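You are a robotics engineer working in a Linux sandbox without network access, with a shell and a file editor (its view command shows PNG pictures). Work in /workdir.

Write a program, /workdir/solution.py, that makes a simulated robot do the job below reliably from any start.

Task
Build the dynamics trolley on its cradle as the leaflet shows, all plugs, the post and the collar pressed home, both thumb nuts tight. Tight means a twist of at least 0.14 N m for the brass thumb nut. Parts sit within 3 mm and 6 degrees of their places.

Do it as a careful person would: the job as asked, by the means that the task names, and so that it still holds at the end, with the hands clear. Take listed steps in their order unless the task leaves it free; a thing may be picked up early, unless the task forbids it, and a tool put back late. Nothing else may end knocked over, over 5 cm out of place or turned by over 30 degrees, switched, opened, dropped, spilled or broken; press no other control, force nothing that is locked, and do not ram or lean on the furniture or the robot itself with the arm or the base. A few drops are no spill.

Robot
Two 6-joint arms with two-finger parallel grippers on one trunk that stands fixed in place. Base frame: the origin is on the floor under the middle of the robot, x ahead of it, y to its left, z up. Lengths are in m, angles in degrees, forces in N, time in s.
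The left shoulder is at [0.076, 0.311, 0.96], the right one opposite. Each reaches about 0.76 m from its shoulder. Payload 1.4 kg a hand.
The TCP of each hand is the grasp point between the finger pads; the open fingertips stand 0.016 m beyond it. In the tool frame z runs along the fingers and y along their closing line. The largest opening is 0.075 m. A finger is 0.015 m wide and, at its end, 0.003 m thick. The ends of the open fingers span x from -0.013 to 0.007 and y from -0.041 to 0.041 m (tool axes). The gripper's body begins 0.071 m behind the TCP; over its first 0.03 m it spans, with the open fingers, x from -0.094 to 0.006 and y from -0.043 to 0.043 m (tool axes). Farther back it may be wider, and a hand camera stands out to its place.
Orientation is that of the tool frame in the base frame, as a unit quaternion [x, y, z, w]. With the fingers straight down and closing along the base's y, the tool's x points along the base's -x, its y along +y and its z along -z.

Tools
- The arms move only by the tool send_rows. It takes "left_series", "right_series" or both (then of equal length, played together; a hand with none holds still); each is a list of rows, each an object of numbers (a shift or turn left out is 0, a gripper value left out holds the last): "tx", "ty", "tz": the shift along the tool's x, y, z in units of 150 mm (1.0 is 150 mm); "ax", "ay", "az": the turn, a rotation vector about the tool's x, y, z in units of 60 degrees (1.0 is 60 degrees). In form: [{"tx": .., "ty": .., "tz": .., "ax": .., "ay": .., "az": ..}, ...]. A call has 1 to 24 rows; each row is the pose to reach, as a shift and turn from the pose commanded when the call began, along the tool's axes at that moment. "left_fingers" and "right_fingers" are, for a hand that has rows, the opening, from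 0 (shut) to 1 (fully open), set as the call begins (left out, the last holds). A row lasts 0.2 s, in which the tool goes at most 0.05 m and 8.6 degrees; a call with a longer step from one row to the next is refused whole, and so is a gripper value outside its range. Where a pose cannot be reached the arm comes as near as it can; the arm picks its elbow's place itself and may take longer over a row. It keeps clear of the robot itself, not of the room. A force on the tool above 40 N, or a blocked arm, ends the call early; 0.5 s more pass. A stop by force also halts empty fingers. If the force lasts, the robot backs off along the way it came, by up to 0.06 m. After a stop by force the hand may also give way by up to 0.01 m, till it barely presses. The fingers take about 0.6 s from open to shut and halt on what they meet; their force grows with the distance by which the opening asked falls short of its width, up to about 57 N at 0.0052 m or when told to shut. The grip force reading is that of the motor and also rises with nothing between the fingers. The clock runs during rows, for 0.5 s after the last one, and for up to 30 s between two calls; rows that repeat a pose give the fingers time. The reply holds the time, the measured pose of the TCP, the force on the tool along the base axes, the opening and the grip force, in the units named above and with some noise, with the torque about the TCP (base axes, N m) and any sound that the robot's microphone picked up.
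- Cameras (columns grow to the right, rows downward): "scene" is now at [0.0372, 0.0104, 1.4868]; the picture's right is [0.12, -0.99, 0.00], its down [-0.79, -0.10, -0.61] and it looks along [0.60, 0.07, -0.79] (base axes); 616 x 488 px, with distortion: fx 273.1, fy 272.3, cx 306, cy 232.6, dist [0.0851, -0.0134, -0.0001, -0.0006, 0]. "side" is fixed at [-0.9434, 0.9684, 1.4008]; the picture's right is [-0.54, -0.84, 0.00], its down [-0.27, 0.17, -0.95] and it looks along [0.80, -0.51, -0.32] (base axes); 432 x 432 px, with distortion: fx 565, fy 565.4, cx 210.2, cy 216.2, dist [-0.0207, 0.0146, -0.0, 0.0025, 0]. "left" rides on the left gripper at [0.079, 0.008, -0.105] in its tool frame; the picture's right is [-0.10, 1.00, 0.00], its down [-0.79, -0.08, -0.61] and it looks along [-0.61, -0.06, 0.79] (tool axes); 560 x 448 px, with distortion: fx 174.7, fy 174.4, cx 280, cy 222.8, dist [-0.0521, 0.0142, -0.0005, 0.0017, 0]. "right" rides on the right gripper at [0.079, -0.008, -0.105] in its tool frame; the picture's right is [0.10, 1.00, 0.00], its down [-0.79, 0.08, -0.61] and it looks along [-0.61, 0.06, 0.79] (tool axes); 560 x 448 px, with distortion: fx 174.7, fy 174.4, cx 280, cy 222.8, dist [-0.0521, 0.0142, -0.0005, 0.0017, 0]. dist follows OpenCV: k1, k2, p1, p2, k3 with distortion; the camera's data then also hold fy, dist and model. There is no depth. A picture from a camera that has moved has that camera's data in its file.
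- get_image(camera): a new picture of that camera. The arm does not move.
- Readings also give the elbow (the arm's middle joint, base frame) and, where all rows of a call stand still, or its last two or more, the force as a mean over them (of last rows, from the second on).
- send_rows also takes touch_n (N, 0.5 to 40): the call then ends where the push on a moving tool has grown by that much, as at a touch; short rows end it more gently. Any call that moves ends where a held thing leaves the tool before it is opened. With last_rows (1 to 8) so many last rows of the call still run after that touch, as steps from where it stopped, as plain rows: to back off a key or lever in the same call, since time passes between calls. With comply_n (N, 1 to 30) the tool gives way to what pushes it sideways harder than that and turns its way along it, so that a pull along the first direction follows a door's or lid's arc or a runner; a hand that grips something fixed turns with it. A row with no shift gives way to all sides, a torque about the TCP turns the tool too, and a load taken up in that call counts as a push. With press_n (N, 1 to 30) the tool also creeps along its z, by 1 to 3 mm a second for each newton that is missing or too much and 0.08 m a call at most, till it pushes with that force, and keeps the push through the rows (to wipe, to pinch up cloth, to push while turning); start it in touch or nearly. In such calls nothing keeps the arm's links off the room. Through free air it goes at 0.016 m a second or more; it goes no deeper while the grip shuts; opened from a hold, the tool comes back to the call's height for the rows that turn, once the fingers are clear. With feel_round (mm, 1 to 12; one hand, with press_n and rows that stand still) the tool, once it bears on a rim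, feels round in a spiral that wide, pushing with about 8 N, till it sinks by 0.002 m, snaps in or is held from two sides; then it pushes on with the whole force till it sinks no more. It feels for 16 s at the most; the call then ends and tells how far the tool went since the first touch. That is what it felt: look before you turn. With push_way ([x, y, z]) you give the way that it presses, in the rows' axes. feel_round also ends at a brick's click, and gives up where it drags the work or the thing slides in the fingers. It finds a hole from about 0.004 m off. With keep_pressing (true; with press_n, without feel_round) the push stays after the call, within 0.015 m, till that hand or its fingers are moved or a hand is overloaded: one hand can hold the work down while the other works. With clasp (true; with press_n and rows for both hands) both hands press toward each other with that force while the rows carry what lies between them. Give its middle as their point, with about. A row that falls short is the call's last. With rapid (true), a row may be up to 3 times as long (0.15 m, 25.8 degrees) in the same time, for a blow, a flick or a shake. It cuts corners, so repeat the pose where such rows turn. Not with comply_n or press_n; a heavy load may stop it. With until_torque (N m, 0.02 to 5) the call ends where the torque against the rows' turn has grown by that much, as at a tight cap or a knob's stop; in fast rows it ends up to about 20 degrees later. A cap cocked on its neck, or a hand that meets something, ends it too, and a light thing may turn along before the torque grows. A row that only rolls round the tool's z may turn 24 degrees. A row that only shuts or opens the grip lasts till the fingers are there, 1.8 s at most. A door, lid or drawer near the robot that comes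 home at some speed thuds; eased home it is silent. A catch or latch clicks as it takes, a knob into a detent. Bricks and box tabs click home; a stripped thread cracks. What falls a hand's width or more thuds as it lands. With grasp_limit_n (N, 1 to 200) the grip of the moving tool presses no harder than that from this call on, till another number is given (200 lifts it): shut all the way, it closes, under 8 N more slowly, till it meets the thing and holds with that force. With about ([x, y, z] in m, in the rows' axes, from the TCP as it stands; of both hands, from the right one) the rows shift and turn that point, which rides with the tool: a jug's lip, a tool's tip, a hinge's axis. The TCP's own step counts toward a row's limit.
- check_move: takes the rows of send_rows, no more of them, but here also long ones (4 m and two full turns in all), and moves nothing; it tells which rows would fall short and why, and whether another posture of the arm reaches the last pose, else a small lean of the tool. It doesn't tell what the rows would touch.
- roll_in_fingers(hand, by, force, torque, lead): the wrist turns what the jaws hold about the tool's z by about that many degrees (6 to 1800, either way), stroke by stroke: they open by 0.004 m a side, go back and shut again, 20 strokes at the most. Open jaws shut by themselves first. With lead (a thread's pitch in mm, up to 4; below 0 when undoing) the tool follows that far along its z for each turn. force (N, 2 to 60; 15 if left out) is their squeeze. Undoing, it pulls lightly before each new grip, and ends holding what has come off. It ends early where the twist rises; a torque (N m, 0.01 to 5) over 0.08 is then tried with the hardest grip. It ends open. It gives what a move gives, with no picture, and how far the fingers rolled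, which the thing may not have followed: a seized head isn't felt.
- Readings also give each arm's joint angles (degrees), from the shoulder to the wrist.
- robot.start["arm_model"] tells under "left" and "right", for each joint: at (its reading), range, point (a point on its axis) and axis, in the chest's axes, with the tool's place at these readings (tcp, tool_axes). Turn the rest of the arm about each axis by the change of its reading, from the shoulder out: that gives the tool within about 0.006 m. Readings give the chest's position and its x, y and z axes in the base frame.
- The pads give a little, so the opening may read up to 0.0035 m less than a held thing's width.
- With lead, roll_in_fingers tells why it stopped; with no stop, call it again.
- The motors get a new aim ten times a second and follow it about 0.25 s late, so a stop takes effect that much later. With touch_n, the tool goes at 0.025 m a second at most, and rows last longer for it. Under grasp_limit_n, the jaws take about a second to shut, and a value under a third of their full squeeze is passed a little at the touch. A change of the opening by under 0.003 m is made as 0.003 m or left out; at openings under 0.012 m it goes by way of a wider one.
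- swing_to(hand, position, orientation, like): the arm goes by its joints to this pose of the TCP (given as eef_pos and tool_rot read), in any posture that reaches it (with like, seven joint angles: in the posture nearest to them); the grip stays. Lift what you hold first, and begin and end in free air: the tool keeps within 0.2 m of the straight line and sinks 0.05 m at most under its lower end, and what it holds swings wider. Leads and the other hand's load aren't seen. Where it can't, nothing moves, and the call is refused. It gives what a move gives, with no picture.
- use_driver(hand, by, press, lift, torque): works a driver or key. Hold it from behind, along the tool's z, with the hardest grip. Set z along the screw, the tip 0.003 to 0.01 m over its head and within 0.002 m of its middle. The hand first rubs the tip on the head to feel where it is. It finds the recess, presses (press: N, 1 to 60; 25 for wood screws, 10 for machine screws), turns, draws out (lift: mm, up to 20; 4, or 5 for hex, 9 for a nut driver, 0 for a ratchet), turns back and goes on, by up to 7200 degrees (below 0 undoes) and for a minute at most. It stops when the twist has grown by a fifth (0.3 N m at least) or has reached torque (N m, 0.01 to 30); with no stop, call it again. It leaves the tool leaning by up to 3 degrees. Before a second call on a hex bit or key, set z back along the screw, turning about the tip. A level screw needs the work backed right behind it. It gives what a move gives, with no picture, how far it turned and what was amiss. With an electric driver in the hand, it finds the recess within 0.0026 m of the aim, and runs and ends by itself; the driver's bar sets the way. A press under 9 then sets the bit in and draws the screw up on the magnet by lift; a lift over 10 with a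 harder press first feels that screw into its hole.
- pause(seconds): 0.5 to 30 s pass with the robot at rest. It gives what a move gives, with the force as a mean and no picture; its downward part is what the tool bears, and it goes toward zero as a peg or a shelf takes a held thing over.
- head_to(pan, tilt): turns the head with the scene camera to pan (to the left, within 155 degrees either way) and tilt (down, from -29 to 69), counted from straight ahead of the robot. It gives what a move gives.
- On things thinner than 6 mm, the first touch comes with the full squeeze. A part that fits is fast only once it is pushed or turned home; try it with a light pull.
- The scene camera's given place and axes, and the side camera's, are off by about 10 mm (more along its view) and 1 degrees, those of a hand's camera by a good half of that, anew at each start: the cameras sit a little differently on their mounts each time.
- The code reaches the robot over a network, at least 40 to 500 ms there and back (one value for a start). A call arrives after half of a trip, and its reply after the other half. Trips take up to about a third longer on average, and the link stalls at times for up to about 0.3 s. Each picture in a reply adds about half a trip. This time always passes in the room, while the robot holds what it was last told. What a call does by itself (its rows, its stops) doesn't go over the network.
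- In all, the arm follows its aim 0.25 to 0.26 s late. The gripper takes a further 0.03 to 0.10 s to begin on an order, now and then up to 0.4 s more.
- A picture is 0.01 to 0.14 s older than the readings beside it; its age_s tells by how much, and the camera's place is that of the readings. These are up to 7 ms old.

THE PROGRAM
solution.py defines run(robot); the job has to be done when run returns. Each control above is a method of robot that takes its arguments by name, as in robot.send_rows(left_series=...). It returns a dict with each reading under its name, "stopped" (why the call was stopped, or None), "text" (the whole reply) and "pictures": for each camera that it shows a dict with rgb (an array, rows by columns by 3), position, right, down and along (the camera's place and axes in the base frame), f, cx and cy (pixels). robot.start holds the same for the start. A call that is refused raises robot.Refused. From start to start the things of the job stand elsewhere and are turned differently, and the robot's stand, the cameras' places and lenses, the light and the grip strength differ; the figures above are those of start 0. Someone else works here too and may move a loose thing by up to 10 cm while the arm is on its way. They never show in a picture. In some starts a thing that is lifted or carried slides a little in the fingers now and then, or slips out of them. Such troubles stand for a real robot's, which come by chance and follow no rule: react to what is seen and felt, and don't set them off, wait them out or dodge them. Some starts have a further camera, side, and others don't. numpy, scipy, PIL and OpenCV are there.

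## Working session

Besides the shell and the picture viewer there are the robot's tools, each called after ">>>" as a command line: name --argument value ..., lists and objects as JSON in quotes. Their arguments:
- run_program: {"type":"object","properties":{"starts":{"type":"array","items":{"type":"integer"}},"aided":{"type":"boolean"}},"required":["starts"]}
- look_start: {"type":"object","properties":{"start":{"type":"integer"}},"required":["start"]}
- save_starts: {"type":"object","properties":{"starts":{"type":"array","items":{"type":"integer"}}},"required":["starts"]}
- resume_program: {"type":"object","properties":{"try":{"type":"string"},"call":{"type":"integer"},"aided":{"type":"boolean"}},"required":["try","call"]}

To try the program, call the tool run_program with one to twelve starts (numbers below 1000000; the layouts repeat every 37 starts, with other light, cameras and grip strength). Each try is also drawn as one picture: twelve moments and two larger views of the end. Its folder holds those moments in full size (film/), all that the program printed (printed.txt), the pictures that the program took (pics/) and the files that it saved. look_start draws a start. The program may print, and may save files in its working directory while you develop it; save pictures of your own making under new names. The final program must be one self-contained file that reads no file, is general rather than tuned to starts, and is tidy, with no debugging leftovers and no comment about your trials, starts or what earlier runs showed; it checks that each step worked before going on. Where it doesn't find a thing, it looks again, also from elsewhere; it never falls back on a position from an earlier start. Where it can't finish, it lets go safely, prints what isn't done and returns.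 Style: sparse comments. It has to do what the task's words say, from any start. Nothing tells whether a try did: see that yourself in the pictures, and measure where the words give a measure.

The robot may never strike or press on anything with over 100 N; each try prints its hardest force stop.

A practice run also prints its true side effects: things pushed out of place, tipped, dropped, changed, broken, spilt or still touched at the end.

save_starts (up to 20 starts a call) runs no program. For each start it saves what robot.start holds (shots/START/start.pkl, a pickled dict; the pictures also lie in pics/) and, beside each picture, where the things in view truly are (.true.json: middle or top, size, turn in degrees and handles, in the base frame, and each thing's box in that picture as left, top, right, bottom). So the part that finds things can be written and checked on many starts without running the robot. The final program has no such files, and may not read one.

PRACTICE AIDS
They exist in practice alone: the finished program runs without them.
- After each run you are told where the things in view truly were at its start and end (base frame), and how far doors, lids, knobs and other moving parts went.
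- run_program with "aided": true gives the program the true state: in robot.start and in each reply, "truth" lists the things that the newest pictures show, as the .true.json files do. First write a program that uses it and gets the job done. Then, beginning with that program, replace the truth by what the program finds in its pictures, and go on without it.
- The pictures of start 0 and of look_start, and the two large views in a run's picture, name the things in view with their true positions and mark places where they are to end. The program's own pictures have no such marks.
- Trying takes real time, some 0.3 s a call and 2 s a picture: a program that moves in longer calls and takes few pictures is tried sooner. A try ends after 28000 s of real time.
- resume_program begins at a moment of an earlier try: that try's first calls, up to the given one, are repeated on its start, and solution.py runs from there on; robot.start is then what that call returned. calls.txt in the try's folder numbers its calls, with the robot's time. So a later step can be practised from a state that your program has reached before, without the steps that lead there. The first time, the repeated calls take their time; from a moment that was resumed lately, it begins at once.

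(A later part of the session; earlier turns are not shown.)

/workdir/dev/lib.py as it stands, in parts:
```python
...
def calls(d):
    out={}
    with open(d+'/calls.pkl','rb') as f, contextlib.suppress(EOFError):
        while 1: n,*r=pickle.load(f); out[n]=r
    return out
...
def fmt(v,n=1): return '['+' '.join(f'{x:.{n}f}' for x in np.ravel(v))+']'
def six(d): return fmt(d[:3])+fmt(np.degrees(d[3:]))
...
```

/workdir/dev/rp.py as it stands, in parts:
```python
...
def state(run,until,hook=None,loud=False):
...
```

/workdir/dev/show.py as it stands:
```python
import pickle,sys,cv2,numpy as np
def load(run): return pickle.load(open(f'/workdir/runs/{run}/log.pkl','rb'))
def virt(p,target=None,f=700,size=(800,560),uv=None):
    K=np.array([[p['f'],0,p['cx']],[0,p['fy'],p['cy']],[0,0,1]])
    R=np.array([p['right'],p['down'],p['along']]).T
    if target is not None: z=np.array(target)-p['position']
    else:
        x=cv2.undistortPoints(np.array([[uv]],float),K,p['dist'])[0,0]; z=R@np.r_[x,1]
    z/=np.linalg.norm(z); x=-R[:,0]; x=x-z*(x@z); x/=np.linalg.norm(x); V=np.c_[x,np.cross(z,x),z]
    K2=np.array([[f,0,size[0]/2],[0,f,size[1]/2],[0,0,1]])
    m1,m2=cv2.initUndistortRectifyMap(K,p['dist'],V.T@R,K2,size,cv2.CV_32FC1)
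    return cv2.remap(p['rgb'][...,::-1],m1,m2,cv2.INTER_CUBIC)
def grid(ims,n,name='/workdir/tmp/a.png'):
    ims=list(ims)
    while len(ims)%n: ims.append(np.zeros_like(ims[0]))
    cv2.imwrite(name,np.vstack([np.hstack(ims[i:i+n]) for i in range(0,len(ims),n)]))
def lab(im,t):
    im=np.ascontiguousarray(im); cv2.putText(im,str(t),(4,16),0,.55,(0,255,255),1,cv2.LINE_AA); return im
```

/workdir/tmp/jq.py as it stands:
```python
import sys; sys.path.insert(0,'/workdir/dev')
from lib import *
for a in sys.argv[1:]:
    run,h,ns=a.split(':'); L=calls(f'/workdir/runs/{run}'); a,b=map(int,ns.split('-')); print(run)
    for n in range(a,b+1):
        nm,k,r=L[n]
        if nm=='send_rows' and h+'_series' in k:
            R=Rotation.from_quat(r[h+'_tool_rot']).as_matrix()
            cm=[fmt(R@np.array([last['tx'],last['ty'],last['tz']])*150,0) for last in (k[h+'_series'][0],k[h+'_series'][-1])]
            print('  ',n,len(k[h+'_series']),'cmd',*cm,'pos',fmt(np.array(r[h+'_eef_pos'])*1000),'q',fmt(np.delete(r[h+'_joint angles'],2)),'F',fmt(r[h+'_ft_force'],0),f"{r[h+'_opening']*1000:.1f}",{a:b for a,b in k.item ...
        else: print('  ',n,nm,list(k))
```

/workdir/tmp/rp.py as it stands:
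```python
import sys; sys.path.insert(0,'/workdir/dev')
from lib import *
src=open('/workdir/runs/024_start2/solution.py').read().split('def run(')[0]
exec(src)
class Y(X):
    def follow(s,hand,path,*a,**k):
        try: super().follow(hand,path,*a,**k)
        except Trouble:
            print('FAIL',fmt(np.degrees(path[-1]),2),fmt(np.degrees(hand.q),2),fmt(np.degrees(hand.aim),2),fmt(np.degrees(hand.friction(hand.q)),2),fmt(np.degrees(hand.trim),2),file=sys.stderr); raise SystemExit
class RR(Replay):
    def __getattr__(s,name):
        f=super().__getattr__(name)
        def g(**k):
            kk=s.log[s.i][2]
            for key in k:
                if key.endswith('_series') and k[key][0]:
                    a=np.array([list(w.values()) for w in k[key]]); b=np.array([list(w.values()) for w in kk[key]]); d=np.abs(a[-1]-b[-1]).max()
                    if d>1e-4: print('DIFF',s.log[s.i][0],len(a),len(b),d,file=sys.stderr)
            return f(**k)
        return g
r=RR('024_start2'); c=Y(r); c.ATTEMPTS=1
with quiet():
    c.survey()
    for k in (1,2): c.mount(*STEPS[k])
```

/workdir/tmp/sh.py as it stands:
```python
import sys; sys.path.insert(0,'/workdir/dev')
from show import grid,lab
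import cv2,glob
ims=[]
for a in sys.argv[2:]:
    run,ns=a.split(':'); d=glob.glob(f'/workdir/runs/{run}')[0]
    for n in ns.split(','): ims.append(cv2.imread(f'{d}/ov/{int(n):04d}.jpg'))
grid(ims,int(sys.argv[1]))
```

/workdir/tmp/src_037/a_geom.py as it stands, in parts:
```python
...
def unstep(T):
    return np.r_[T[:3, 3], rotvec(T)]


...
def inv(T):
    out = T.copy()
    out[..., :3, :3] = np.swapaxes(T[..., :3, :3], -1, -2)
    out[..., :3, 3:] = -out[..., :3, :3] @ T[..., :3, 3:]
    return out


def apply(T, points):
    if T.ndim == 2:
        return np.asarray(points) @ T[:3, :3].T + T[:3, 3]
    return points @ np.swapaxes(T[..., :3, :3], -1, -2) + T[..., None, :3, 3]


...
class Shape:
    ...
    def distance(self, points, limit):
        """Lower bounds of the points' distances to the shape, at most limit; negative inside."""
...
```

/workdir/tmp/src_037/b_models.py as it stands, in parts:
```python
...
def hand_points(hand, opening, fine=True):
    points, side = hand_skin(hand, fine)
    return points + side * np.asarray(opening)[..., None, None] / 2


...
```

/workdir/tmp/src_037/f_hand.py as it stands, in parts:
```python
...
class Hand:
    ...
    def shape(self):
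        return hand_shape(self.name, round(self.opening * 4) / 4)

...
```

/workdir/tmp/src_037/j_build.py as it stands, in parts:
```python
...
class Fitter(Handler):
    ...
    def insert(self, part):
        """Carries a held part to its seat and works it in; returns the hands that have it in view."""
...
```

```bash
cd /workdir && cat src/f_hand.py; cat dev/lib.py; cat dev/rp.py
```

```text
EASE = 12


class Hand:
    """One arm. Its joints trail their aim by their friction, and they and its base truly stand off their readings."""

    STIFFNESS = np.array([66, 66, 66, 9.5, 9.5, 9.5]) * 1000
    DRIFT = np.radians([0.17, 0.17, 0.2, 0.4, 0.35, 0.3])
    SCATTER = np.radians([0.07, 0.08, 0.09, 0.07, 0.06, 0.06])

    def __init__(self, belief, name, start):
        self.belief, self.name, self.side = belief, name, 1 if name == 'left' else -1
        self.chain = Chain(start['arm_model'][name], np.array(start['chest position']))
        self.parent, self.local = None, np.zeros(15)
        self.slot = belief.enrol(self, np.r_[np.radians([0.6, 0.8, 0.8, 3.5, 3.5, 3.5]), self.DRIFT, 3.5, 3.5, 3.5])
        # The readings are about right at the fingertips in a middle posture, whatever the joints' errors.
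        middle = at(380, 300 * self.side, 830) @ turn(EY, 180)
        self.shifts = np.c_[-self.chain.jacobian(self.chain.solve(middle), middle[:3, 3])[:3], np.zeros((3, 6)), np.eye(3)]
        self.q = np.radians(start[name + '_joint angles'])[self.chain.used]
        self.read(start)
        self.picture = Picture(start['pictures'][name])
        self.mount = inv(self.chain.pose(self.q)) @ self.picture.stated
        self.camera = Body(belief, name, None, self, self.mount, spread((3.5, 3.5, 7), 0.5))
        self.aim, self.synced, self.asked = self.q, False, self.opening
        self.drag, self.trim = np.radians([0.22, 0.22, 0.17, 0.4, 0.55, 0.6]), np.radians([-0.08, -0.17, -0.1, 0, 0, 0])
        self.stiction = np.radians([0, 0.35, 0.25, 0.15, 0.1, 0.2])
        self.held, self.width, self.emptied, self._cache = None, 0, False, (None, None)
        self.home = self.chain.solve(at(290, 450 * self.side, 980) @ turn(EY, 180))

    @property
    def error(self):
        return self.local[:6] + self.local[6:12]

    @property
    def base(self):
        return at(*self.shifts @ self.local)

    @property
    def pose(self):
        key = np.r_[self.q, self.local]
        if not np.array_equal(key, self._cache[0]):
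            self._cache = key, self.pose_at(self.q)
        return self._cache[1]

    @property
    def bias(self):
        """How far off the aim has to lie for the joints to bear no load but what the hand carries."""
        if not self.held or self.held.parent is not self:
            return self.trim
        return self.trim + self.held.kind.weight * self.jacobian(self.held.middle)[2] / self.STIFFNESS

    @property
    def shape(self):
        return hand_shape(self.name, round(self.opening * 4) / 4)

    def loosen(self):
        """Allows for the bending of a loaded arm."""
        own = self.slot.start + np.arange(6, 12)
        self.belief.cover[own, own] += (2.5 * self.DRIFT) ** 2

    def nudge(self, change):
        self.local = self.local + change

    def twists(self):
        out = np.zeros((6, len(self.belief.cover)))
        out[:, self.slot] = np.c_[np.tile(self.jacobian(np.zeros(3)), 2), np.zeros((6, 3))] + np.eye(6, 3) @ self.shifts
        return out

    def jacobian(self, point):
        return self.chain.jacobian(self.q + self.error, point - self.base[:3, 3])

    def joints(self, T):
        return self.chain.solve(inv(self.base) @ T) - self.error

    def pose_at(self, q):
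        return self.base @ self.chain.pose(q + self.error)

    def room(self, T, ease=0):
        return self.chain.room(self.joints(T), ease)

    def nearest(self, T):
        """Joint angles for a pose, or for the nearest one within reach."""
        if self.room(T, EASE) >= 1.5:
            return self.joints(T)

        def miss(q):
            return unstep(inv(T) @ self.pose_at(q)) * np.repeat([1, 120], 3)

        low, high = self.chain.bounds(EASE)
        return least_squares(miss, np.clip(self.q, low + 0.03, high - 0.03), bounds=(low + 0.026, high - 0.026)).x

    def read(self, reply):
        """Takes a reply's readings; the tool's pose and the elbow refine the rounded joint angles."""
        def value(key):
            return np.array(reply[f'{self.name}_{key}'])

        q = np.radians(value('joint angles'))[self.chain.used]
        T, points, axes = self.chain.frames(q)
        J = self.chain.jacobian(q, T[:3, 3])
        elbow = np.cross(axes, points[2] - points).T * (np.arange(6) < 2)
        gap = np.r_[np.zeros(6), (value('eef_pos') * 1000 - T[:3, 3]) / 0.08, (value('elbow') * 1000 - points[2]) / 0.15,
                    rotvec(Rotation.from_quat(value('tool_rot')).as_matrix() @ T[:3, :3].T) / 9e-4]
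        A = np.vstack([np.eye(6) / 6e-4, J[:3] / 0.08, elbow / 0.15, J[3:] / 9e-4])
        self.moved_to(q + np.linalg.lstsq(A, gap, rcond=None)[0])
        self.opening, self.force, self.torque = float(value('opening')) * 1000, value('ft_force'), value('ft_torque')

    def moved_to(self, q):
        """Part of the arm's error changes with its posture, and is forgotten as it moves."""
        keep = np.exp(-np.degrees(np.abs(q - self.q).max()) / 25)
        own, cover = self.slot.start + np.arange(6, 12), self.belief.cover
        cover[own] *= keep
        cover[:, own] *= keep
        cover[own, own] += (1 - keep ** 2) * self.DRIFT ** 2
        self.q, self.local = q, self.local * np.repeat([1, keep, 1], (6, 6, 3))

    def friction(self, q):
        """How far each joint trails its aim; that grows with the weight it bears."""
        T, points, axes = self.chain.frames(q)
        middles = np.array([points[1:3].mean(0), points[2:4].mean(0), points[4], apply(T, (-30, 0, -100))])
        torques = (np.cross(middles - points[:, None], EZ) * axes[:, None]).sum(2)
        borne = np.arange(4) >= np.array([0, 0, 1, 2, 3, 3])[:, None]
        return self.drag + 0.11 * np.abs(torques * borne @ (9.8, 11.8, 7.8, 8.8)) / self.STIFFNESS

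    def lead(self, path):
        """Aims that draw the joints along a path against their friction."""
        aims, last = [], self.q
        pull = np.clip((self.aim - self.bias - self.q) / self.friction(self.q), -1, 1)
        for q in path:
            pull = np.clip(pull + (q - last) / np.radians(0.08), -1, 1)
            aims.append(q + self.bias + pull * self.friction(q))
            last = q
        return aims

    def spheres(self, q):
        """Middles of balls of radius 42 that cover the arm's links."""
        points = apply(self.base, self.chain.frames(q + self.error)[1])
        return np.vstack([points[0]] + [np.linspace(points[j], points[j + 1], n) for j, n in ((1, 7), (2, 7), (3, 3))])
import sys,os,pickle,time,glob,traceback,json
sys.path.insert(0,'/workdir/dev')
for _f in sorted(glob.glob(os.environ.get('SRC','/workdir/src')+'/*.py')): exec(compile(open(_f).read(),_f,'exec'))
np.set_printoptions(precision=2,suppress=True,linewidth=170)
from show import grid,lab
from truth import things
def overlay(pic,cam,bodies,wanted,scale=3,box=None,flip=True):
    im=cv2.resize(np.clip(pic.rgb[...,::-1],0,255).astype(np.uint8),None,fx=scale,fy=scale,interpolation=cv2.INTER_CUBIC)
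    o=Outline(pic,cam,[(b.shape,b.pose) for b in bodies],[bodies.index(b) for b in wanted],3)
    if len(o.uv):
        for (u,v),m in zip((o.uv+.5)*scale-.5,o.match()): cv2.circle(im,(int(u*16),int(v*16)),13,(0,255,0) if m>.3 else (255,0,255),-1,cv2.LINE_AA,4)
    if box: im=im[box[1]*scale:box[3]*scale,box[0]*scale:box[2]*scale]
    return cv2.rotate(im,cv2.ROTATE_180) if flip else im
class Rec:
    """Records all calls."""
    def __init__(s,robot,n=0): pickle.dump(robot.start,open("start.pkl","wb")); s.robot=robot; s.start=robot.start; s.Refused=robot.Refused; s.log=[]; s.n=n; s.t=0; s.truth=s.last_truth=None
    def __getattr__(s,name):
        if name.startswith('__'): raise AttributeError(name)
        def f(**k):
            r=getattr(s.robot,name)(**k); s.n+=1; s.t=r.get('time_s',s.t)
            with open('calls.pkl','ab') as fh: pickle.dump((s.n,name,k,{a:b for a,b in r.items() if a!='pictures'}),fh)
            if r.get('pictures'):
                os.makedirs('raw',exist_ok=True); pickle.dump(r,open(f'raw/{s.n:04d}.pkl','wb'))
            if 'truth' in r: s.last_truth=r['truth']
            if 'truth' in r and name=='get_image': s.truth=r['truth']
            return r
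        return f
    def save(s): pickle.dump(s.start,open('start.pkl','wb'))
def calls(d):
    out={}
    with open(d+'/calls.pkl','rb') as f, contextlib.suppress(EOFError):
        while 1: n,*r=pickle.load(f); out[n]=r
    return out
class Replay:
    Refused=RuntimeError
    def __init__(s,run): s.start,s.log=pickle.load(open(glob.glob(f'/workdir/runs/{run}/log.pkl')[0],'rb')); s.i=0; s.n=0; s.t=0; s.truth=s.last_truth=None
    def __getattr__(s,name):
        if name.startswith('__'): raise AttributeError(name)
        def f(**k):
            n,nm,kk,r=s.log[s.i]; assert nm==name,(n,nm,name); s.i+=1; s.n=n; s.t=r.get('time_s',s.t)
            if 'truth' in r: s.last_truth=r['truth']
            if 'truth' in r and name=='get_image': s.truth=r['truth']
            return r
        return f
def dump(c,name):
    r=c.robot; c.robot=None
    try:
        class P(pickle.Pickler):
            def persistent_id(s,o):
                for k,v in c.kinds.items():
                    if o is v: return ('kind',k)
                    if o is v.shape: return ('shape',k)
                if o is c.kinds: return ('kinds',0)
                if isinstance(o,type) and globals().get(o.__name__) is o: return ('cls',o.__name__)
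        for h in c.hands: h.picture._tones={}
        P(open(name,'wb')).dump(c)
    finally: c.robot=r
def load(name,robot=None):
    kinds=make_kinds()
    class U(pickle.Unpickler):
        def persistent_load(s,p): return globals()[p[1]] if p[0]=='cls' else kinds if p[0]=='kinds' else kinds[p[1]] if p[0]=='kind' else kinds[p[1]].shape
    c=U(open(name,'rb')).load(); c.robot=robot; return c
def fmt(v,n=1): return '['+' '.join(f'{x:.{n}f}' for x in np.ravel(v))+']'
def six(d): return fmt(d[:3])+fmt(np.degrees(d[3:]))
NAMES={'wheel set':'wheel set','ballast block':'ballast','trolley deck':'deck','brass mass':'brass mass','red mass':'red mass','timing card':'card','axle keeper':'keeper','brass thumb nut':'nut','mass post':'post','grip collar':'collar','card clip':'clip','red buffer':'buffer','tow hitch':'tow eye'}
def talkative(base):
    class Dev(base):
        def say(s,*a): print(f'#{s.robot.n} {s.robot.t:.0f}s',*a,flush=True)
        def call(s,control,**k):
            r=super().call(control,**k)
            extra=[l for l in r['text'].split('\n') if l.strip() and not l.startswith(('time_s','left_','right_','chest','head')) and 'joints allow' not in l]
            extra=[l for l in extra if not l.startswith('stops so far')]
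            if extra: s.say('   TEXT',' | '.join(extra)[:400],fmt(max((h.force for h in s.hands),key=norm)))
            return r
        def look(s,hand,*wanted):
            sc=super().look(hand,*wanted); s.compare()
            if wanted:
                p=s.current if s.current in wanted else None; first=wanted[0]
                if p or not (s.current and s.holder(s.current)): s.say(f'  look {hand.name[0]}',first.name,f'{sc.get(first,9):.2f}',*([p.name,f'{sc.get(p,9):.2f}'] if p else []))
                s.picture(hand,p or s.current or first,wanted)
            return sc
        def true(s,part,ref=None):
            ts=[t for t in s.robot.last_truth or [] if NAMES.get(t['name'])==part.name]
            if not ts: return 'T?'
            t=min(ts,key=lambda t:norm(np.array(t['centre'])*1000-part.middle))
            return 'T'+fmt(np.array(t['centre'])*1000-(part.middle if ref is None else ref))+f"/{t['tilt']}"
        def state(s,part):
            o=s.offset(part); h=s.holder(part)
            return fmt(o[0])+f'{o[1]:.0f} '+s.true(part,apply(part.carrier.pose@part.place,part.shape.centre))+(' F'+fmt(h.force,0) if h else '')
        def locate(s,part,eyes,*a):
            before=part.local.copy(); t=time.time(); r=super().locate(part,eyes,*a)
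            if getattr(s,'mute',0): s.say('    scan',f'{r:.2f}',s.true(part)); return r
            s.say('  locate',''.join(e.name[0] for e in eyes),f'{r:.2f}','moved',six(unstep(inv(before)@part.local)),s.true(part),f'{time.time()-t:.0f}s' if time.time()-t>4 else '')
            for e in eyes: s.picture(e,part,list(dict.fromkeys(s.family(s.cradle)+[part])),e.pn)
            return r
        def take_picture(s,hand):
            r=super().take_picture(hand)
            if hand: hand.pn=s.robot.n
            return r
        def sink(s,part,h):
            if h<part.travel: s.say('  ready',s.state(part))
            super().sink(part,h); s.say('  sunk',s.state(part))
        def has_entered(s,part):
            r=super().has_entered(part); s.say('ENTER',part.name,r,s.state(part),'lean',round(np.degrees(np.arccos(np.clip(-s.holder(part).pose[2,2],-1,1))))); return r
        def sweep(s,part,*a):
            n=s.robot.n; super().sweep(part,*a)
            if s.robot.n>n: s.say('  swept',s.robot.n-n,s.state(part))
        def zigzag(s,part,*a):
            n=s.robot.n; super().zigzag(part,*a); s.say('  zigzag',s.robot.n-n,s.state(part))
        def gauge(s,part):
            r=super().gauge(part); s.say('  gauge',f'{r:.1f}',s.state(part)); return r
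        def lower_home(s,part):
            r=super().lower_home(part); s.say('HOME',part.name,r,s.state(part)); return r
        def push(s,hand,force,point):
            super().push(hand,force,point)
            if norm(force)>8: s.say('  press',fmt(force,0),s.state(s.current),fmt(hand.force,0))
        def press_home(s,part):
            r=super().press_home(part); s.say('HOME',part.name,part.snapped,s.state(part)); return r
        def review(s,part,eyes):
            r=super().review(part,eyes); s.say('REVIEW',part.name,f'{r:.2f}',s.state(part)); return r
        def poke(s,part,*a):
            s.say('POKE',part.name); return super().poke(part,*a)
        def follow(s,hand,path,*a,**k):
            try: super().follow(hand,path,*a,**k)
            except Trouble: s.say('FOLLOW',fmt(np.degrees(path[-1])),fmt(np.degrees(hand.q-path[-1]))); raise
        def persist(s,what,action):
            def act(attempt):
                try: return action(attempt)
                except Exception as e:
                    s.say('TROUBLE',type(e).__name__,e,'<'.join(f.name+str(f.lineno) for f in traceback.extract_tb(e.__traceback__)[::-1] if 'lib.py' not in f.filename)); raise
            return super().persist(what,act)
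        def mount(s,name,*a):
            super().mount(name,*a); s.say('DONE',len(STEPS)-len(s.todo),name,f'cpu {time.process_time():.0f}')
            try: dump(s,f's{s.robot.n}.pkl')
            except Exception as e: s.say('no dump',repr(e))
        def draw_out(s,part):
            if part.forced: s.say('DRAW OUT',part.name)
            super().draw_out(part)
        def compare(s):
            told=s.__dict__.setdefault('_told',{})
            for t in s.robot.truth or []:
                ps=[p for p in s.parts if p.name==NAMES.get(t['name'])]
                if ps and all(p.found for p in ps) and s.robot.n>14:
                    d=min((np.array(t['centre'])*1000-apply(p.pose,p.shape.centre) for p in ps),key=norm)
                    if norm(d)>9 and norm(told.get(t['name'],0)-d)>6: s.say('  TRUTH',t['name'],fmt(d,0),t['centre'],t['yaw'],t['tilt']); told[t['name']]=d
        def settle(s,hand,*a,**k):
            n=s.robot.n; r=super().settle(hand,*a,**k)
            if r>1: s.say(f'  settle {r:.2f} in',s.robot.n-n)
            return r
        def picture(s,hand,p,wanted,n=None):
            n=n or s.robot.n
            os.makedirs('ov',exist_ok=True)
            uv=hand.picture.project(apply(inv(hand.camera.pose),apply(p.pose,p.shape.centre)))
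            u,v=np.clip(uv,(90,70),hand.picture.size-(90,70)).astype(int)
            try: cv2.imwrite(f'ov/{n:04d}.jpg',lab(overlay(hand.picture,hand.camera.pose,s.bodies(),list(wanted),3,(u-90,v-70,u+90,v+70)),f'{n} {hand.name[0]} {p.name}'))
            except Exception as e: print(e)
        def twists(s,*a):
            out=[]
            try:
                for t in super().twists(*a): out.append(t); yield t
            finally: s.say('  twists',fmt(out,2),a[1].turned,f'{a[0].opening:.1f}')
        def strokes(s,*a):
            h,g=super().strokes(*a); s.say('STROKES',h.name,len(g),round(np.degrees(np.arccos(np.clip(-g[0,2,2],-1,1))))); return h,g
        def close_on(s,part,grip,*a):
            try: super().close_on(part,grip,*a)
            finally: s.say('  closed',f'{grip.hand.opening:.1f}/{grip.width:.1f}',six(unstep(inv(part.pose@grip.pose)@grip.hand.pose)))
        def plan(s,part,*a):
            t=time.time(); r=super().plan(part,*a); s.focus=part
            lean=lambda T:round(np.degrees(np.arccos(np.clip(-T[2,2],-1,1))))
            s.say('PLAN',part.name,f'{r[0]:.1f}',[(g.hand.name[0],round(float(g.width)),lean(part.pose@g.pose)) for g in r[1] or []],f'{time.time()-t:.0f}s'); return r
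        def rel(s,a,b):
            ts={NAMES.get(t['name']):t for t in s.robot.last_truth or []}
            if a not in ts or b not in ts: return 'R?'
            return 'R'+fmt((np.array(ts[a]['centre'])-ts[b]['centre'])*1000)+f" tilt {ts[a]['tilt']} yaw {ts[a]['yaw']}/{ts[b]['yaw']}"
        def shift_board(s,way,whim):
            b=s.knob.parent; before=b.pose; s.say('SHIFT',fmt(way,0))
            super().shift_board(way,whim); s.say('SHIFTED',six(unstep(inv(before)@b.pose)),'off',six(unstep(inv(s.cradle.pose@b.place)@b.pose)))
        def examine(s,card):
            before=card.local.copy(); s.mute=True
            try: super().examine(card)
            finally: s.mute=False
            s.say('EXAMINE moved',six(unstep(inv(before)@card.local)),s.true(card),'tilt',round(np.degrees(np.arccos(card.pose[2,2]))),f'{s.showing(card,s.hands):.2f}')
            for e in s.hands: s.picture(e,card,[card]+s.hands,e.pn)
        def centre(s,card,eyes):
            s.say('CENTRE',s.state(card),s.rel('card','clip')); super().centre(card,eyes); s.say('CENTRED',s.state(card),s.rel('card','clip'))
        def confirm(s,part,*a):
            try: super().confirm(part,*a)
            finally:
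                if part.name=='card': s.say('CARD',s.state(part),s.rel('card','clip'))
        def mind_pins(s,part,views):
            before=part.local.copy(); super().mind_pins(part,views); s.say('  pins',part.name,'flipped' if angle(before,part.local)>90 else 'kept')
        def square_up(s,part):
            before=part.pose; super().square_up(part); s.say('  square',six(unstep(inv(before)@part.pose)))
        def inspect(s,part,spot):
            r=super().inspect(part,spot); s.say('inspect',part.name,fmt(spot),r,six(unstep(part.pose))); return r
    Dev.__qualname__=Dev.__name__='Dev'; globals()['Dev']=Dev
    return Dev
def sheet(run,ns,cols=3):
    d=glob.glob(f'/workdir/runs/{run}*')[0]
    fs=[f for f in sorted(glob.glob(d+'/ov/*.jpg')) if int(f[-8:-4]) in ns]
    grid([cv2.imread(f) for f in fs],cols)
import contextlib
TOP=globals().get('Builder') or Turner
def refresh(c):
    c.cradle.shape=cradle_shape(); c.chassis.shape=chassis_shape(); c.table.shape,c.room.shape=room_shapes(*c.cradle.pose[:2,3])
    for b,(extras,_) in zip(c.boards,BOARDS): b.shape=Shape(BOARD,*extras)
@contextlib.contextmanager
def quiet():
    with open('log.txt','w') as f, contextlib.redirect_stdout(f): yield
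    print(''.join(open('log.txt').readlines()[-1:])[:200])
def zoom(run,ns,cols=3,crop=(120,90,420,330),s=1):
    d=glob.glob(f'/workdir/runs/{run}*')[0]; ims=[]
    for n in ns:
        im=cv2.imread(f'{d}/ov/{n:04d}.jpg')[crop[1]:crop[3],crop[0]:crop[2]]; ims.append(lab(cv2.resize(im,None,fx=s,fy=s,interpolation=cv2.INTER_AREA if s<1 else cv2.INTER_CUBIC),n))
    grid(ims,cols)
class Again:
    """Replays a recorded run; raises Halt at call `until`."""
    Refused=type('Refused',(Exception,),{})
    class Halt(BaseException): pass
    def __init__(s,run,n=0,until=10**9):
        s.d=glob.glob(f'/workdir/runs/{run}')[0]; s.log=calls(s.d); s.n=n; s.t=0; s.until=until; s.truth=s.last_truth=None
        s.start=pickle.load(open(s.d+'/start.pkl','rb')) if os.path.exists(s.d+'/start.pkl') else None
    def __getattr__(s,name):
        if name.startswith('__'): raise AttributeError(name)
        def f(**k):
            if s.n>=s.until or s.n+1 not in s.log: raise s.Halt
            s.n+=1; nm,kk,r=s.log[s.n]; assert nm==name,(s.n,nm,name)
            if name=='get_image': r=pickle.load(open(f'{s.d}/raw/{s.n:04d}.pkl','rb'))
            s.t=r.get('time_s',s.t)
            if 'truth' in r: s.last_truth=r['truth']
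            if 'truth' in r and name=='get_image': s.truth=r['truth']
            return r
        return f
"""state(run, call): the builder as it was at that call of a dbg run (SRC must be that run's source)"""
from lib import *
import lib
Dev=talkative(TOP)
def state(run,until,hook=None,loud=False):
    d=f'/workdir/runs/{run}'; ns=[int(os.path.basename(f)[1:-4]) for f in glob.glob(d+'/s[0-9]*.pkl')]; n=max([k for k in ns if k<=until],default=0)
    r=Again(run,n,until); cwd=os.getcwd(); os.makedirs('/workdir/tmp/rp',exist_ok=True); os.chdir('/workdir/tmp/rp')
    with contextlib.redirect_stdout(sys.stdout if loud else open('log.txt','w')):
        if n: c=load(f'{d}/s{n}.pkl',r); del c.todo[0]
        else: c=Dev(r)
        if hook: hook(c)
        try:
            if not n: c.persist('looking round',lambda a:c.survey())
            while c.todo: c.mount(*c.todo[0]); del c.todo[0]
            c.persist('putting the board back',c.put_back)
        except Again.Halt: pass
    os.chdir(cwd); return c
def wire(hand,items,centre,half=45,S=6):
    pic,cam=hand.picture,hand.camera.pose; u,v=pic.project(apply(inv(cam),centre)).astype(int)
    im=cv2.resize(np.clip(pic.rgb[v-half:v+half,u-half:u+half,::-1],0,255).astype(np.uint8),None,fx=S,fy=S,interpolation=cv2.INTER_CUBIC)
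    for pts,col in items:
        for q in (pic.project(apply(inv(cam),pts))-(u-half,v-half)+.5)*S: cv2.circle(im,tuple(int(x) for x in q),1,col,-1)
    return cv2.rotate(im,cv2.ROTATE_180)
def circle(T,x,y,z,r): return apply(T,np.array([(x+r*np.cos(a),y+r*np.sin(a),z) for a in np.arange(0,6.28,.3)]))
```

```bash
cd /workdir/tmp && python3 jq.py 037_start220:right:232-244 | cut -c1-250; python3 sh.py 3 037_start220:234,236,248; grep -n "hardest" ../runs/037_*/printed.txt | head -20; ls ../runs/037_start220 | head -30
```

```text
037_start220
   232 send_rows ['left_series', 'left_fingers']
   233 17 cmd [34 7 -4] [282 184 -77] pos [538.2 -298.8 824.3] q [-0.3 46.1 75.2 41.9 87.5 -4.6] F [-6 -0 1] 29.0 {'right_fingers': 0.37866666666666665}
   234 get_image ['camera']
   235 6 cmd [2 -3 -4] [9 -8 -25] pos [546.5 -301.1 797.7] q [-0.6 50.4 73.6 39.4 87.4 -4.8] F [-6 1 0] 29.0 {}
   236 get_image ['camera']
   237 2 cmd [-1 -5 -0] [-5 -3 -1] pos [546.8 -302.2 797.9] q [-0.6 50.4 73.7 39.3 87.6 -5.2] F [-3 1 1] 29.0 {}
   238 2 cmd [6 3 1] [1 0 0] pos [548.3 -302.0 798.2] q [-0.6 50.4 73.7 38.9 87.6 -5.0] F [-2 0 1] 29.0 {}
   239 4 cmd [7 1 -6] [11 1 -17] pos [552.6 -301.3 782.3] q [-0.7 53.0 72.7 37.5 87.1 -5.0] F [-7 1 1] 29.0 {}
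   240 2 cmd [2 1 0] [-3 -0 -0] pos [556.2 -296.3 789.0] q [-0.5 52.2 72.6 37.2 86.1 -4.6] F [-1 -0 1] 29.0 {}
   241 send_rows ['left_series']
   242 swing_to ['hand', 'position', 'orientation', 'like']
   243 2 cmd [0 -0 2] [0 -0 2] pos [556.1 -296.6 788.8] q [-0.5 52.2 72.6 37.2 86.2 -4.6] F [-1 0 1] 29.0 {}
   244 swing_to ['hand', 'position', 'orientation', 'like']
calls.pkl
calls.txt
film
film.png
log.txt
ov
pics
printed.txt
raw
s1019.pkl
s1112.pkl
s1173.pkl
s1222.pkl
s130.pkl
s1309.pkl
s171.pkl
s232.pkl
s369.pkl
s420.pkl
s470.pkl
s55.pkl
s658.pkl
s89.pkl
s891.pkl
s946.pkl
s982.pkl
solution.py
start.pkl
```

View /workdir/tmp/a.png

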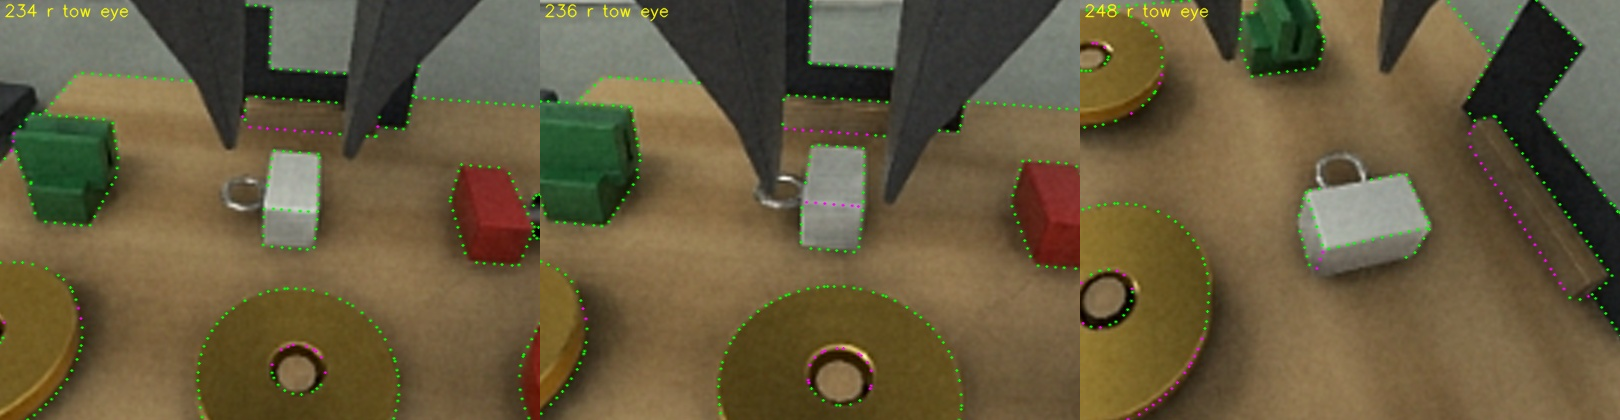

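```bash
cd /workdir && grep -h "TEXT.*passed its limit" runs/0[23]*/log.txt | wc -l; grep "TEXT.*passed its limit" runs/0[23]*/log.txt | cut -c1-170; grep -c . runs/037_start220/calls.txt; sed -n 238,243p runs/037_start220/calls.txt | cut -c1-300; cat src/b_models.py
```

```text
3
runs/028_start44/log.txt:#1190 1531s    TEXT heard: snap | stops so far: 1, the hardest at 40 N | stopped in row 2 (right hand): the force on the tool passed its limit at
runs/036_start153/log.txt:#1316 1759s    TEXT stops so far: 1, the hardest at 46 N | stopped in row 4 (right hand): the force on the tool passed its limit at 46 N (the re
runs/037_start220/log.txt:#240 469s    TEXT stopped in row 2 (right hand): the force on the tool passed its limit at 81 N (the readings are from after the stop); the comm
1327
238 465.6 s send_rows
239 467.5 s send_rows
240 469.1 s send_rows
241 470.4 s send_rows
242 471.5 s swing_to
243 472.9 s send_rows
GREY, WOOD, PLATE, BROWN = (140, 140, 129), (164, 129, 86), (60, 60, 60), (112, 76, 46)
BLUE, WHITE, RED, GREEN = (33, 58, 106), (212, 208, 202), (168, 45, 36), (50, 107, 62)
YELLOW, BRASS, BLACK, IRON = (185, 146, 40), (145, 113, 45), (40, 39, 41), (66, 65, 70)
STEEL, ALLOY, FINGER, WALL = (160, 157, 155), (150, 148, 152), (66, 63, 62), (220, 215, 210)
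BOTH = (-1, 1)
TABLE = 740.0


def pins(*places):
    return [rod(2, p, span, 2, (215, 213, 215), tip) for p in places for span, tip in (((-7, 0), 2), ((-7, -10), 0.7))]


def room_shapes(x, y):
    """The table top and what stands around it, for a cradle at x, y."""
    top = box((x - 243, x + 555), (y - 733, y + 800), (-30, 0), GREY, drawn=False)
    others = [box((-400, 163), 420, (600, 885), (70, 68, 70), drawn=False),
              box((-500, 2500), 2500, (-10, 0), (80, 80, 82), drawn=False),
              box((x + 560, x + 570), 2500, (0, 2500), WALL, drawn=False),
              box((-500, 1300), (y - 745, y - 733), (0, 2500), WALL, drawn=False),
              box((-500, 1300), (2000, 2010), (0, 2500), WALL, drawn=False),
              Solid([(x + d, y + s * 270, TABLE + z) for d, z in ((165, 0), (330, 0), (230, 260), (330, 260)) for s in BOTH],
                    (215, 208, 195), drawn=False),
              box((x + 25, x + 285), (y + 495, y + 780), (TABLE, TABLE + 50), None)]
    return Shape(top), Shape(*others)


def cradle_shape():
    solids = [box(147.7, 58.5, (0, 15.5), PLATE), box(130, 24.6, (15.5, 35.1), BROWN)]
    for s in BOTH:
        solids.append(box((s * 130.5, s * 138.7), 24.6, (15.5, 39.2), BROWN))
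        solids += [box((s * 37.5, s * 52.6), (t * 29.5, t * 36.5), (15.5, 39.2), BROWN) for t in BOTH]
    return Shape(*solids)


def chassis_shape():
    solids = [box(130, 29, (35.1, 38.8), BLUE)]
    for s, end, shade in ((-1, WHITE, (85, 82, 76)), (1, RED, (75, 12, 12))):
        solids += [box((s * 110, s * 130), 29, (38.8, 50.7), end), box(84.6, (s * 24.1, s * 29), (38.8, 50.7), BLUE),
                   rod(2, (s * 52, 0), (38.8, 65), 8, BLUE), rod(2, (s * 52, 0), (65, 82.7), 3, STEEL),
                   box((s * 31, s * 33.3), 17.8, (38.8, 47), BLUE, drawn=False)]
        for t in BOTH:
            x, wall = s * 88 + t * 12.5, (t * 24.1, t * 29)
            solids += [box((x - 7.2, x + 7.2), 8.6, (38.8, 49.2), BLUE), hole(x, 0, 49.2, 2.7, (8, 13, 26)),
                       hole(s * 120, t * 9, 50.7, 2.7, shade), box((s * 91.4, s * 110), wall, (38.8, 50.7), BLUE),
                       box((s * 84.6, s * 91.4), wall, (38.8, 43.7), (185, 182, 176)),
                       box((s * 13, s * 31), (t * 15.6, t * 17.8), (38.8, 47), BLUE, drawn=False)]
    return Shape(*solids)


@functools.lru_cache(64)
def hand_shape(hand, opening):
    """The gripper in its tool frame, with its camera and wrist."""
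    levels = [(16, 5.8, -4.7, -0.25, 2.4), (6, 6.2, -15.6, -0.05, 3.9), (-4, 5, -23.7, 0.2, 6.5),
              (-16, 6.5, -35.4, 1.1, 8.6), (-30, 6, -47, 1.7, 15), (-50, 6.5, -80, 2, 28)]
    side = 7.8 if hand == 'left' else -7.8
    solids = [box((-94, 7), 44, (-102, -57), None), rod(2, (-44, 0), (-205, -102), 33, None),
              box((-12, 74), (side - 5, side + 5), (-120, -109), None),
              box((73, 100), (side - 13, side + 13), (-129, -106), None)]
    for s in BOTH:
        rings = [[(x, s * (opening / 2 + y), z) for x, y in ((front, face), (front, out), (back, face), (back, 0.4 * face + 0.6 * out))]
                 for z, front, back, face, out in levels]
        solids += [Solid(rings[k] + rings[k + 1], FINGER, drawn=k < 4) for k in range(5)]
        solids.append(box((-92, 7), (s * (opening / 2 + 2), s * (opening / 2 + 29)), (-70, -50), None))
    return Shape(*solids)


@functools.lru_cache(None)
def hand_skin(hand, fine):
    """Points on the shut gripper, and the side to which each goes as it opens."""
    shape = hand_shape(hand, 20)
    frame, fingers = Shape(*shape.solids[:4]), Shape(*shape.solids[4:])
    if fine:
        tips, rest = fingers.skin(2.5), fingers.skin(6)
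        points = [frame.skin(11), tips[tips[:, 2] > -6], rest[rest[:, 2] <= -6]]
    else:
        corners = np.unique(fingers.corners, axis=0)
        points = [Shape(shape.solids[0], shape.solids[3]).corners, corners[np.isin(corners[:, 2], (16, 6, -16, -50))]]
    side = np.r_[np.zeros(len(points[0])), np.sign(np.vstack(points[1:])[:, 1])][:, None] * EY
    return np.vstack(points) - 10 * side, side


def hand_points(hand, opening, fine=True):
    points, side = hand_skin(hand, fine)
    return points + side * np.asarray(opening)[..., None, None] / 2


class Kind:
    """A sort of part. holds: (pose, half sizes, axes along which the fingers may close).

    turns: how many turns about z leave it unchanged. weight is in N. shows: the least score that it has in a picture.
    corner: the slopes along x and y with which it is lowered. poke: the opening of fingers that press on its top.
    falls: the height over its seat from which it slides home by itself. play: how far off its seat it still goes in.
    row: half the span of a plug's pins along x and y.
    """

    def __init__(self, solids, holds, turns, pressed=False, play=0.6, weight=0.15, flips=False, shows=0.25,
                 corner=(0, 0), poke=0, falls=2, thin=False, row=np.inf):
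        self.shape = Shape(*solids)
        self.holds, self.pressed, self.play, self.weight, self.falls = holds, pressed, play, weight, falls
        self.round, self.flips, self.shows, self.thin, self.row = turns > 2, flips, shows, thin, row
        self.same = np.array([turn(EZ, 360 * k / turns) @ turn(EX, 180 * f) for f in range(1 + flips) for k in range(turns)])
        self.colour, self.corner, self.poke = solids[0].colour, np.r_[corner, 0], poke

    def rocked(self, x, y):
        """The turn that takes the corner on those sides down."""
        return step(np.r_[0, 0, 0, np.cross(EZ, self.corner * (x, y, 0))])

    def grips(self):
        return make_grips(self)


def disc(radius, height, bore, colour, shade, **kw):
    solids = [rod(2, (0, 0), (0, height), radius, colour), hole(0, 0, height, bore, shade)]
    return Kind(solids, [(at(z=height / 2), (0, radius, height / 2), 'y')], 24, **kw)


def make_kinds():
    plug = pins((0, -9), (0, 9))
    block = [(at(0, y, 8.8), (8.7, 7.7, 8.8), 'x') for y in (-8, 8)] + [(at(z=8.8), (8.7, 15.7, 8.8), 'xy')]
    wheels = [rod(2, (0, 0), (-36.5, 36.5), 2.4, (135, 130, 128))]
    for s in BOTH:
        wheels += [rod(2, (0, 0), (s * 36.5, s * 43.8), 23, BLACK), rod(2, (0, 0), (s * 36.4, s * 43.9), 19.8, (190, 183, 172)),
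                   rod(2, (0, 0), (s * 31, s * 36.5), 5, (180, 173, 162), drawn=False)]
    deck = [box(105, 27, (0, 6.2), ALLOY), rod(2, (0, 0), (6.2, 13.8), 12.8, BLACK), hole(0, 0, 13.8, 4, (12, 12, 12)),
            box((-100, -80), 20, (6.2, 11), GREEN)]
    for s in BOTH:
        deck += [hole(s * 52, 0, 6.2, 3.3, (60, 55, 52)), hole(-90, s * 9, 11, 2.5, (18, 50, 25))]
    boss = [(turn(EZ, yaw) @ at(z=10), (12.8, 0, 3.8), 'x') for yaw in range(-60, 61, 15)]
    ring = rod(2, (-18, 0), (7.9, 10.1), 8, None)
    return {
        'wheel set': Kind(wheels, [(at(z=16.5), (0, 2.4, 8), 'y'), (at(z=40.1), (0, 23, 3.6), 'y'),
                                   (at(15, 0, 40.1), (7, 10, 3.7), 'z')], 24, weight=0.4, flips=True),
        'ballast': Kind([box(30, 15, (0, 20), IRON)], [(at(z=10), (30, 15, 10), 'xy')], 2, weight=2.6, corner=(0.05, 0.1)),
        'keeper': Kind([box(19.8, 8.6, (0, 14), YELLOW)] + pins((-12.5, 0), (12.5, 0)),
                       [(at(z=7), (19.8, 8.6, 7), 'xyz'), (at(11, 0, 7), (8.8, 8.6, 7), 'y')], 2, True, 0.75, row=(12.5, 0)),
        'tow eye': Kind([box(8.7, 15.7, (0, 17.6), WHITE, shade=0.3), ring] + plug, block, 1, True, 0.75, row=(0, 9)),
        'buffer': Kind([box(8.7, 15.7, (0, 17.6), RED), rod(0, (0, 9), (8.7, 18), 3.8, STEEL),
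                        rod(0, (0, 9), (18, 27.3), 7.8, BLACK)] + plug, block, 1, True, 0.75, row=(0, 9)),
        'deck': Kind(deck, [(at(z=3.1), (15, 27, 3.1), 'y'), *boss], 1, weight=1.5),
        'nut': Kind([rod(2, (0, 0), (4, 14), 10.8, BRASS), rod(2, (0, 0), (0, 4), 7, BRASS), hole(0, 0, 14, 3.2, (45, 30, 10))],
                    [(at(z=9), (0, 10.5, 5), 'y')], 24),
        'post': Kind([rod(2, (0, 0), span, radius, (128, 124, 122), shiny=True) for span, radius in (((0, 46), 5.6), ((-13, 0), 3.8))],
                     [(at(z=30), (0, 5.6, 15), 'y')], 24, True, shows=-1),
        'brass mass': disc(24, 7, 6.5, BRASS, (110, 85, 55), weight=1, falls=10),
        'red mass': disc(24, 11, 6.5, RED, (80, 25, 20), weight=1, falls=10),
        'clip': Kind([box(9.6, 13.8, (0, 15.4), GREEN), box(14.8, 7, (12, 31.8), GREEN)] + plug,
                     [(at(z=23), (14.8, 7, 8.8), 'xy'), (at(z=7.5), (9.6, 13.8, 7.5), 'xy')], 2, True, 0.75, row=(0, 9)),
        'collar': disc(12, 14, 6.4, (52, 51, 54), (20, 18, 17), pressed=True, poke=15),
        'card': Kind([box(45, 1, (0, 25.8), BLACK)] + [box((s * 20.2, s * 45), 1, (25.8, 55), BLACK) for s in BOTH],
                     [(at(32.6, 0, 42), (12.4, 1, 13), 'y'), (at(z=19), (18, 1, 6.8), 'y')], 2, falls=8, thin=True),
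        'stand': Kind([rod(2, (0, 0), span, radius, WOOD, drawn=False) for span, radius in (((0, 10), 12), ((10, 16), 4.7))],
                      [(at(z=5), (0, 12, 5), 'y')], 24, shows=-1),
    }


ON_ITS_WHEELS = turn(EX, 90)
BOARD = box(125, 140, (0, 22), WOOD)
BOARDS = [
    ([box((s * 60, s * 85), (76, 124), (22, 32), WOOD, drawn=False) for s in BOTH]
     + [hole(83 + s * 12.5, y, 22, 3.3, (55, 38, 20)) for s in BOTH for y in (-105, -45)],
     [('deck', at(0, 100, 32)), ('ballast', at(-60, 35, 22)), ('wheel set', at(-76, -75, 45) @ ON_ITS_WHEELS),
      ('wheel set', at(2, -75, 45) @ ON_ITS_WHEELS), ('keeper', at(83, -45, 22)), ('keeper', at(83, -105, 22))]),
    ([box(30, (110 + s * 1.5, 110 + s * 9), (22, 34), (160, 120, 78)) for s in BOTH],
     [('card', at(0, 110, 22)), ('clip', at(-85, 45, 22)), ('tow eye', at(-5, 45, 22)), ('buffer', at(65, 45, 22)),
      ('brass mass', at(-80, -25, 32)), ('brass mass', at(0, -25, 32)), ('red mass', at(80, -25, 32)),
      ('nut', at(-85, -100, 22)), ('nut', at(-20, -100, 22)), ('collar', at(35, -100, 22)), ('post', at(85, -100, 22))]),
]
# The leaflet's steps: the part, what carries it, its place there, and its way from the first touch to that place.
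STEPS = [
    ('wheel set', 'chassis', at(88, 0, 46.2) @ ON_ITS_WHEELS, 8), ('wheel set', 'chassis', at(-88, 0, 46.2) @ ON_ITS_WHEELS, 8),
    ('ballast', 'chassis', at(0, 0, 38.8), 8),
    ('keeper', 'chassis', at(88, 0, 49.2), 10), ('keeper', 'chassis', at(-88, 0, 49.2), 10),
    ('tow eye', 'chassis', at(-120, 0, 50.7), 10), ('buffer', 'chassis', at(120, 0, 50.7), 10),
    ('deck', 'chassis', at(0, 0, 65), 17.7),
    ('nut', 'chassis', at(-52, 0, 77), 5.8), ('nut', 'chassis', at(52, 0, 77), 5.8),
    ('post', 'deck', at(0, 0, 13.8), 13),
    ('brass mass', 'deck', at(0, 0, 13.8), 46), ('brass mass', 'deck', at(0, 0, 20.8), 39), ('red mass', 'deck', at(0, 0, 27.8), 32),
    ('clip', 'deck', at(-90, 0, 11), 10), ('collar', 'deck', at(0, 0, 38.8), 21),
    ('card', 'clip', at(0, 0, 15.4), 16.4),
]
```

```bash
cd /workdir/tmp && cat > d3.py <<'EOF'
import sys; sys.path.insert(0,'/workdir/dev')
from rp import *
c=state("037_start220",239,loud=True)
h=c.hands[1]; p=c.current
print(h.opening, six(unstep(inv(p.pose)@h.pose)))
pts=apply(h.pose,hand_points(h.name,h.opening))
for b in c.things+[c.table,c.room]:
    d=b.shape.distance(apply(inv(b.pose),pts),15)
    if d.min()<15: print(b.name,d.min(), fmt(apply(inv(h.pose),pts[d.argmin()])), fmt(apply(inv(b.pose),pts[d.argmin()])))
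L=calls('/workdir/runs/037_start220')
print(L[240][2]['text'])
print(L[240][1])
EOF
SRC=/workdir/tmp/src_037 python3 d3.py
```

```text
#232 0s PLAN tow eye 16.0 [('r', 17, 20), ('l', 17, 90), ('r', 17, 180), ('l', 17, 30)] 3s
#234 459s   look r board 0.80 tow eye 0.84
#236 462s   look r board 0.76 tow eye 0.73
#239 468s   closed 29.0/17.4 [1.5 -0.1 -0.6][-0.0 0.3 -0.0]
29.0 [0.1 -16.7 25.5][-116.7 116.6 20.2]
board 8.142558046761337 [5.8 -16.9 16.0] [11.7 28.3 30.1]
tow eye 1.5189223230225029 [-3.6 15.9 16.0] [-15.8 -7.9 11.6]
time_s: 469.1
left_eef_pos: [0.5887, 0.0861, 0.8571]
left_tool_rot: [0.218, 0.941, -0.068, 0.248]
left_ft_force: [0.3, -1.2, 0.2]
left_ft_torque: [-0.03, 0.0, 0.03]
left_opening: 0.025
left_grasp_force: 0.2
left_joint angles: [21.3, 55.7, 0.0, 52.8, 41.8, 86.5, -3.9]
left_elbow: [0.2818, 0.2129, 1.1091]
right_eef_pos: [0.5562, -0.2963, 0.789]
right_tool_rot: [-0.041, 0.986, 0.027, 0.157]
right_ft_force: [-1.0, -0.2, 0.8]
right_ft_torque: [0.04, 0.03, -0.04]
right_opening: 0.029
right_grasp_force: 0.1
right_joint angles: [-0.5, 52.2, 0.0, 72.6, 37.2, 86.1, -4.6]
right_elbow: [0.289, -0.3019, 1.1219]
right joints allow a turn about the tool's z of: [120.0, -110.0]
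chest position: [-0.0001, 0.0, 0.96]
chest axes: [[1.0, 0.0, 0.0], [0.0, 1.0, 0.0], [0.0, 0.0, 1.0]]
head pan, tilt: [0.0, 51.9]
stops so far: 1, the hardest at 81 N
stopped in row 2 (right hand): the force on the tool passed its limit at 81 N (the readings are from after the stop); the commanded pose is now the measured one
{'right_series': [{'tx': -0.014665251933445233, 'ty': 0.0022811837845017635, 'tz': 0.0026103076511617474, 'ax': 0.0006514734333993743, 'ay': -0.008717789255070163, 'az': 0.011263503410319996}, {'tx': 0.01930842878899436, 'ty': 0.0009522304461836484, 'tz': -0.0036521354265361575, 'ax': -0.0009480654064867284, 'ay': 0.011514897411717512, 'az': -0.002006702587228514}]}
```

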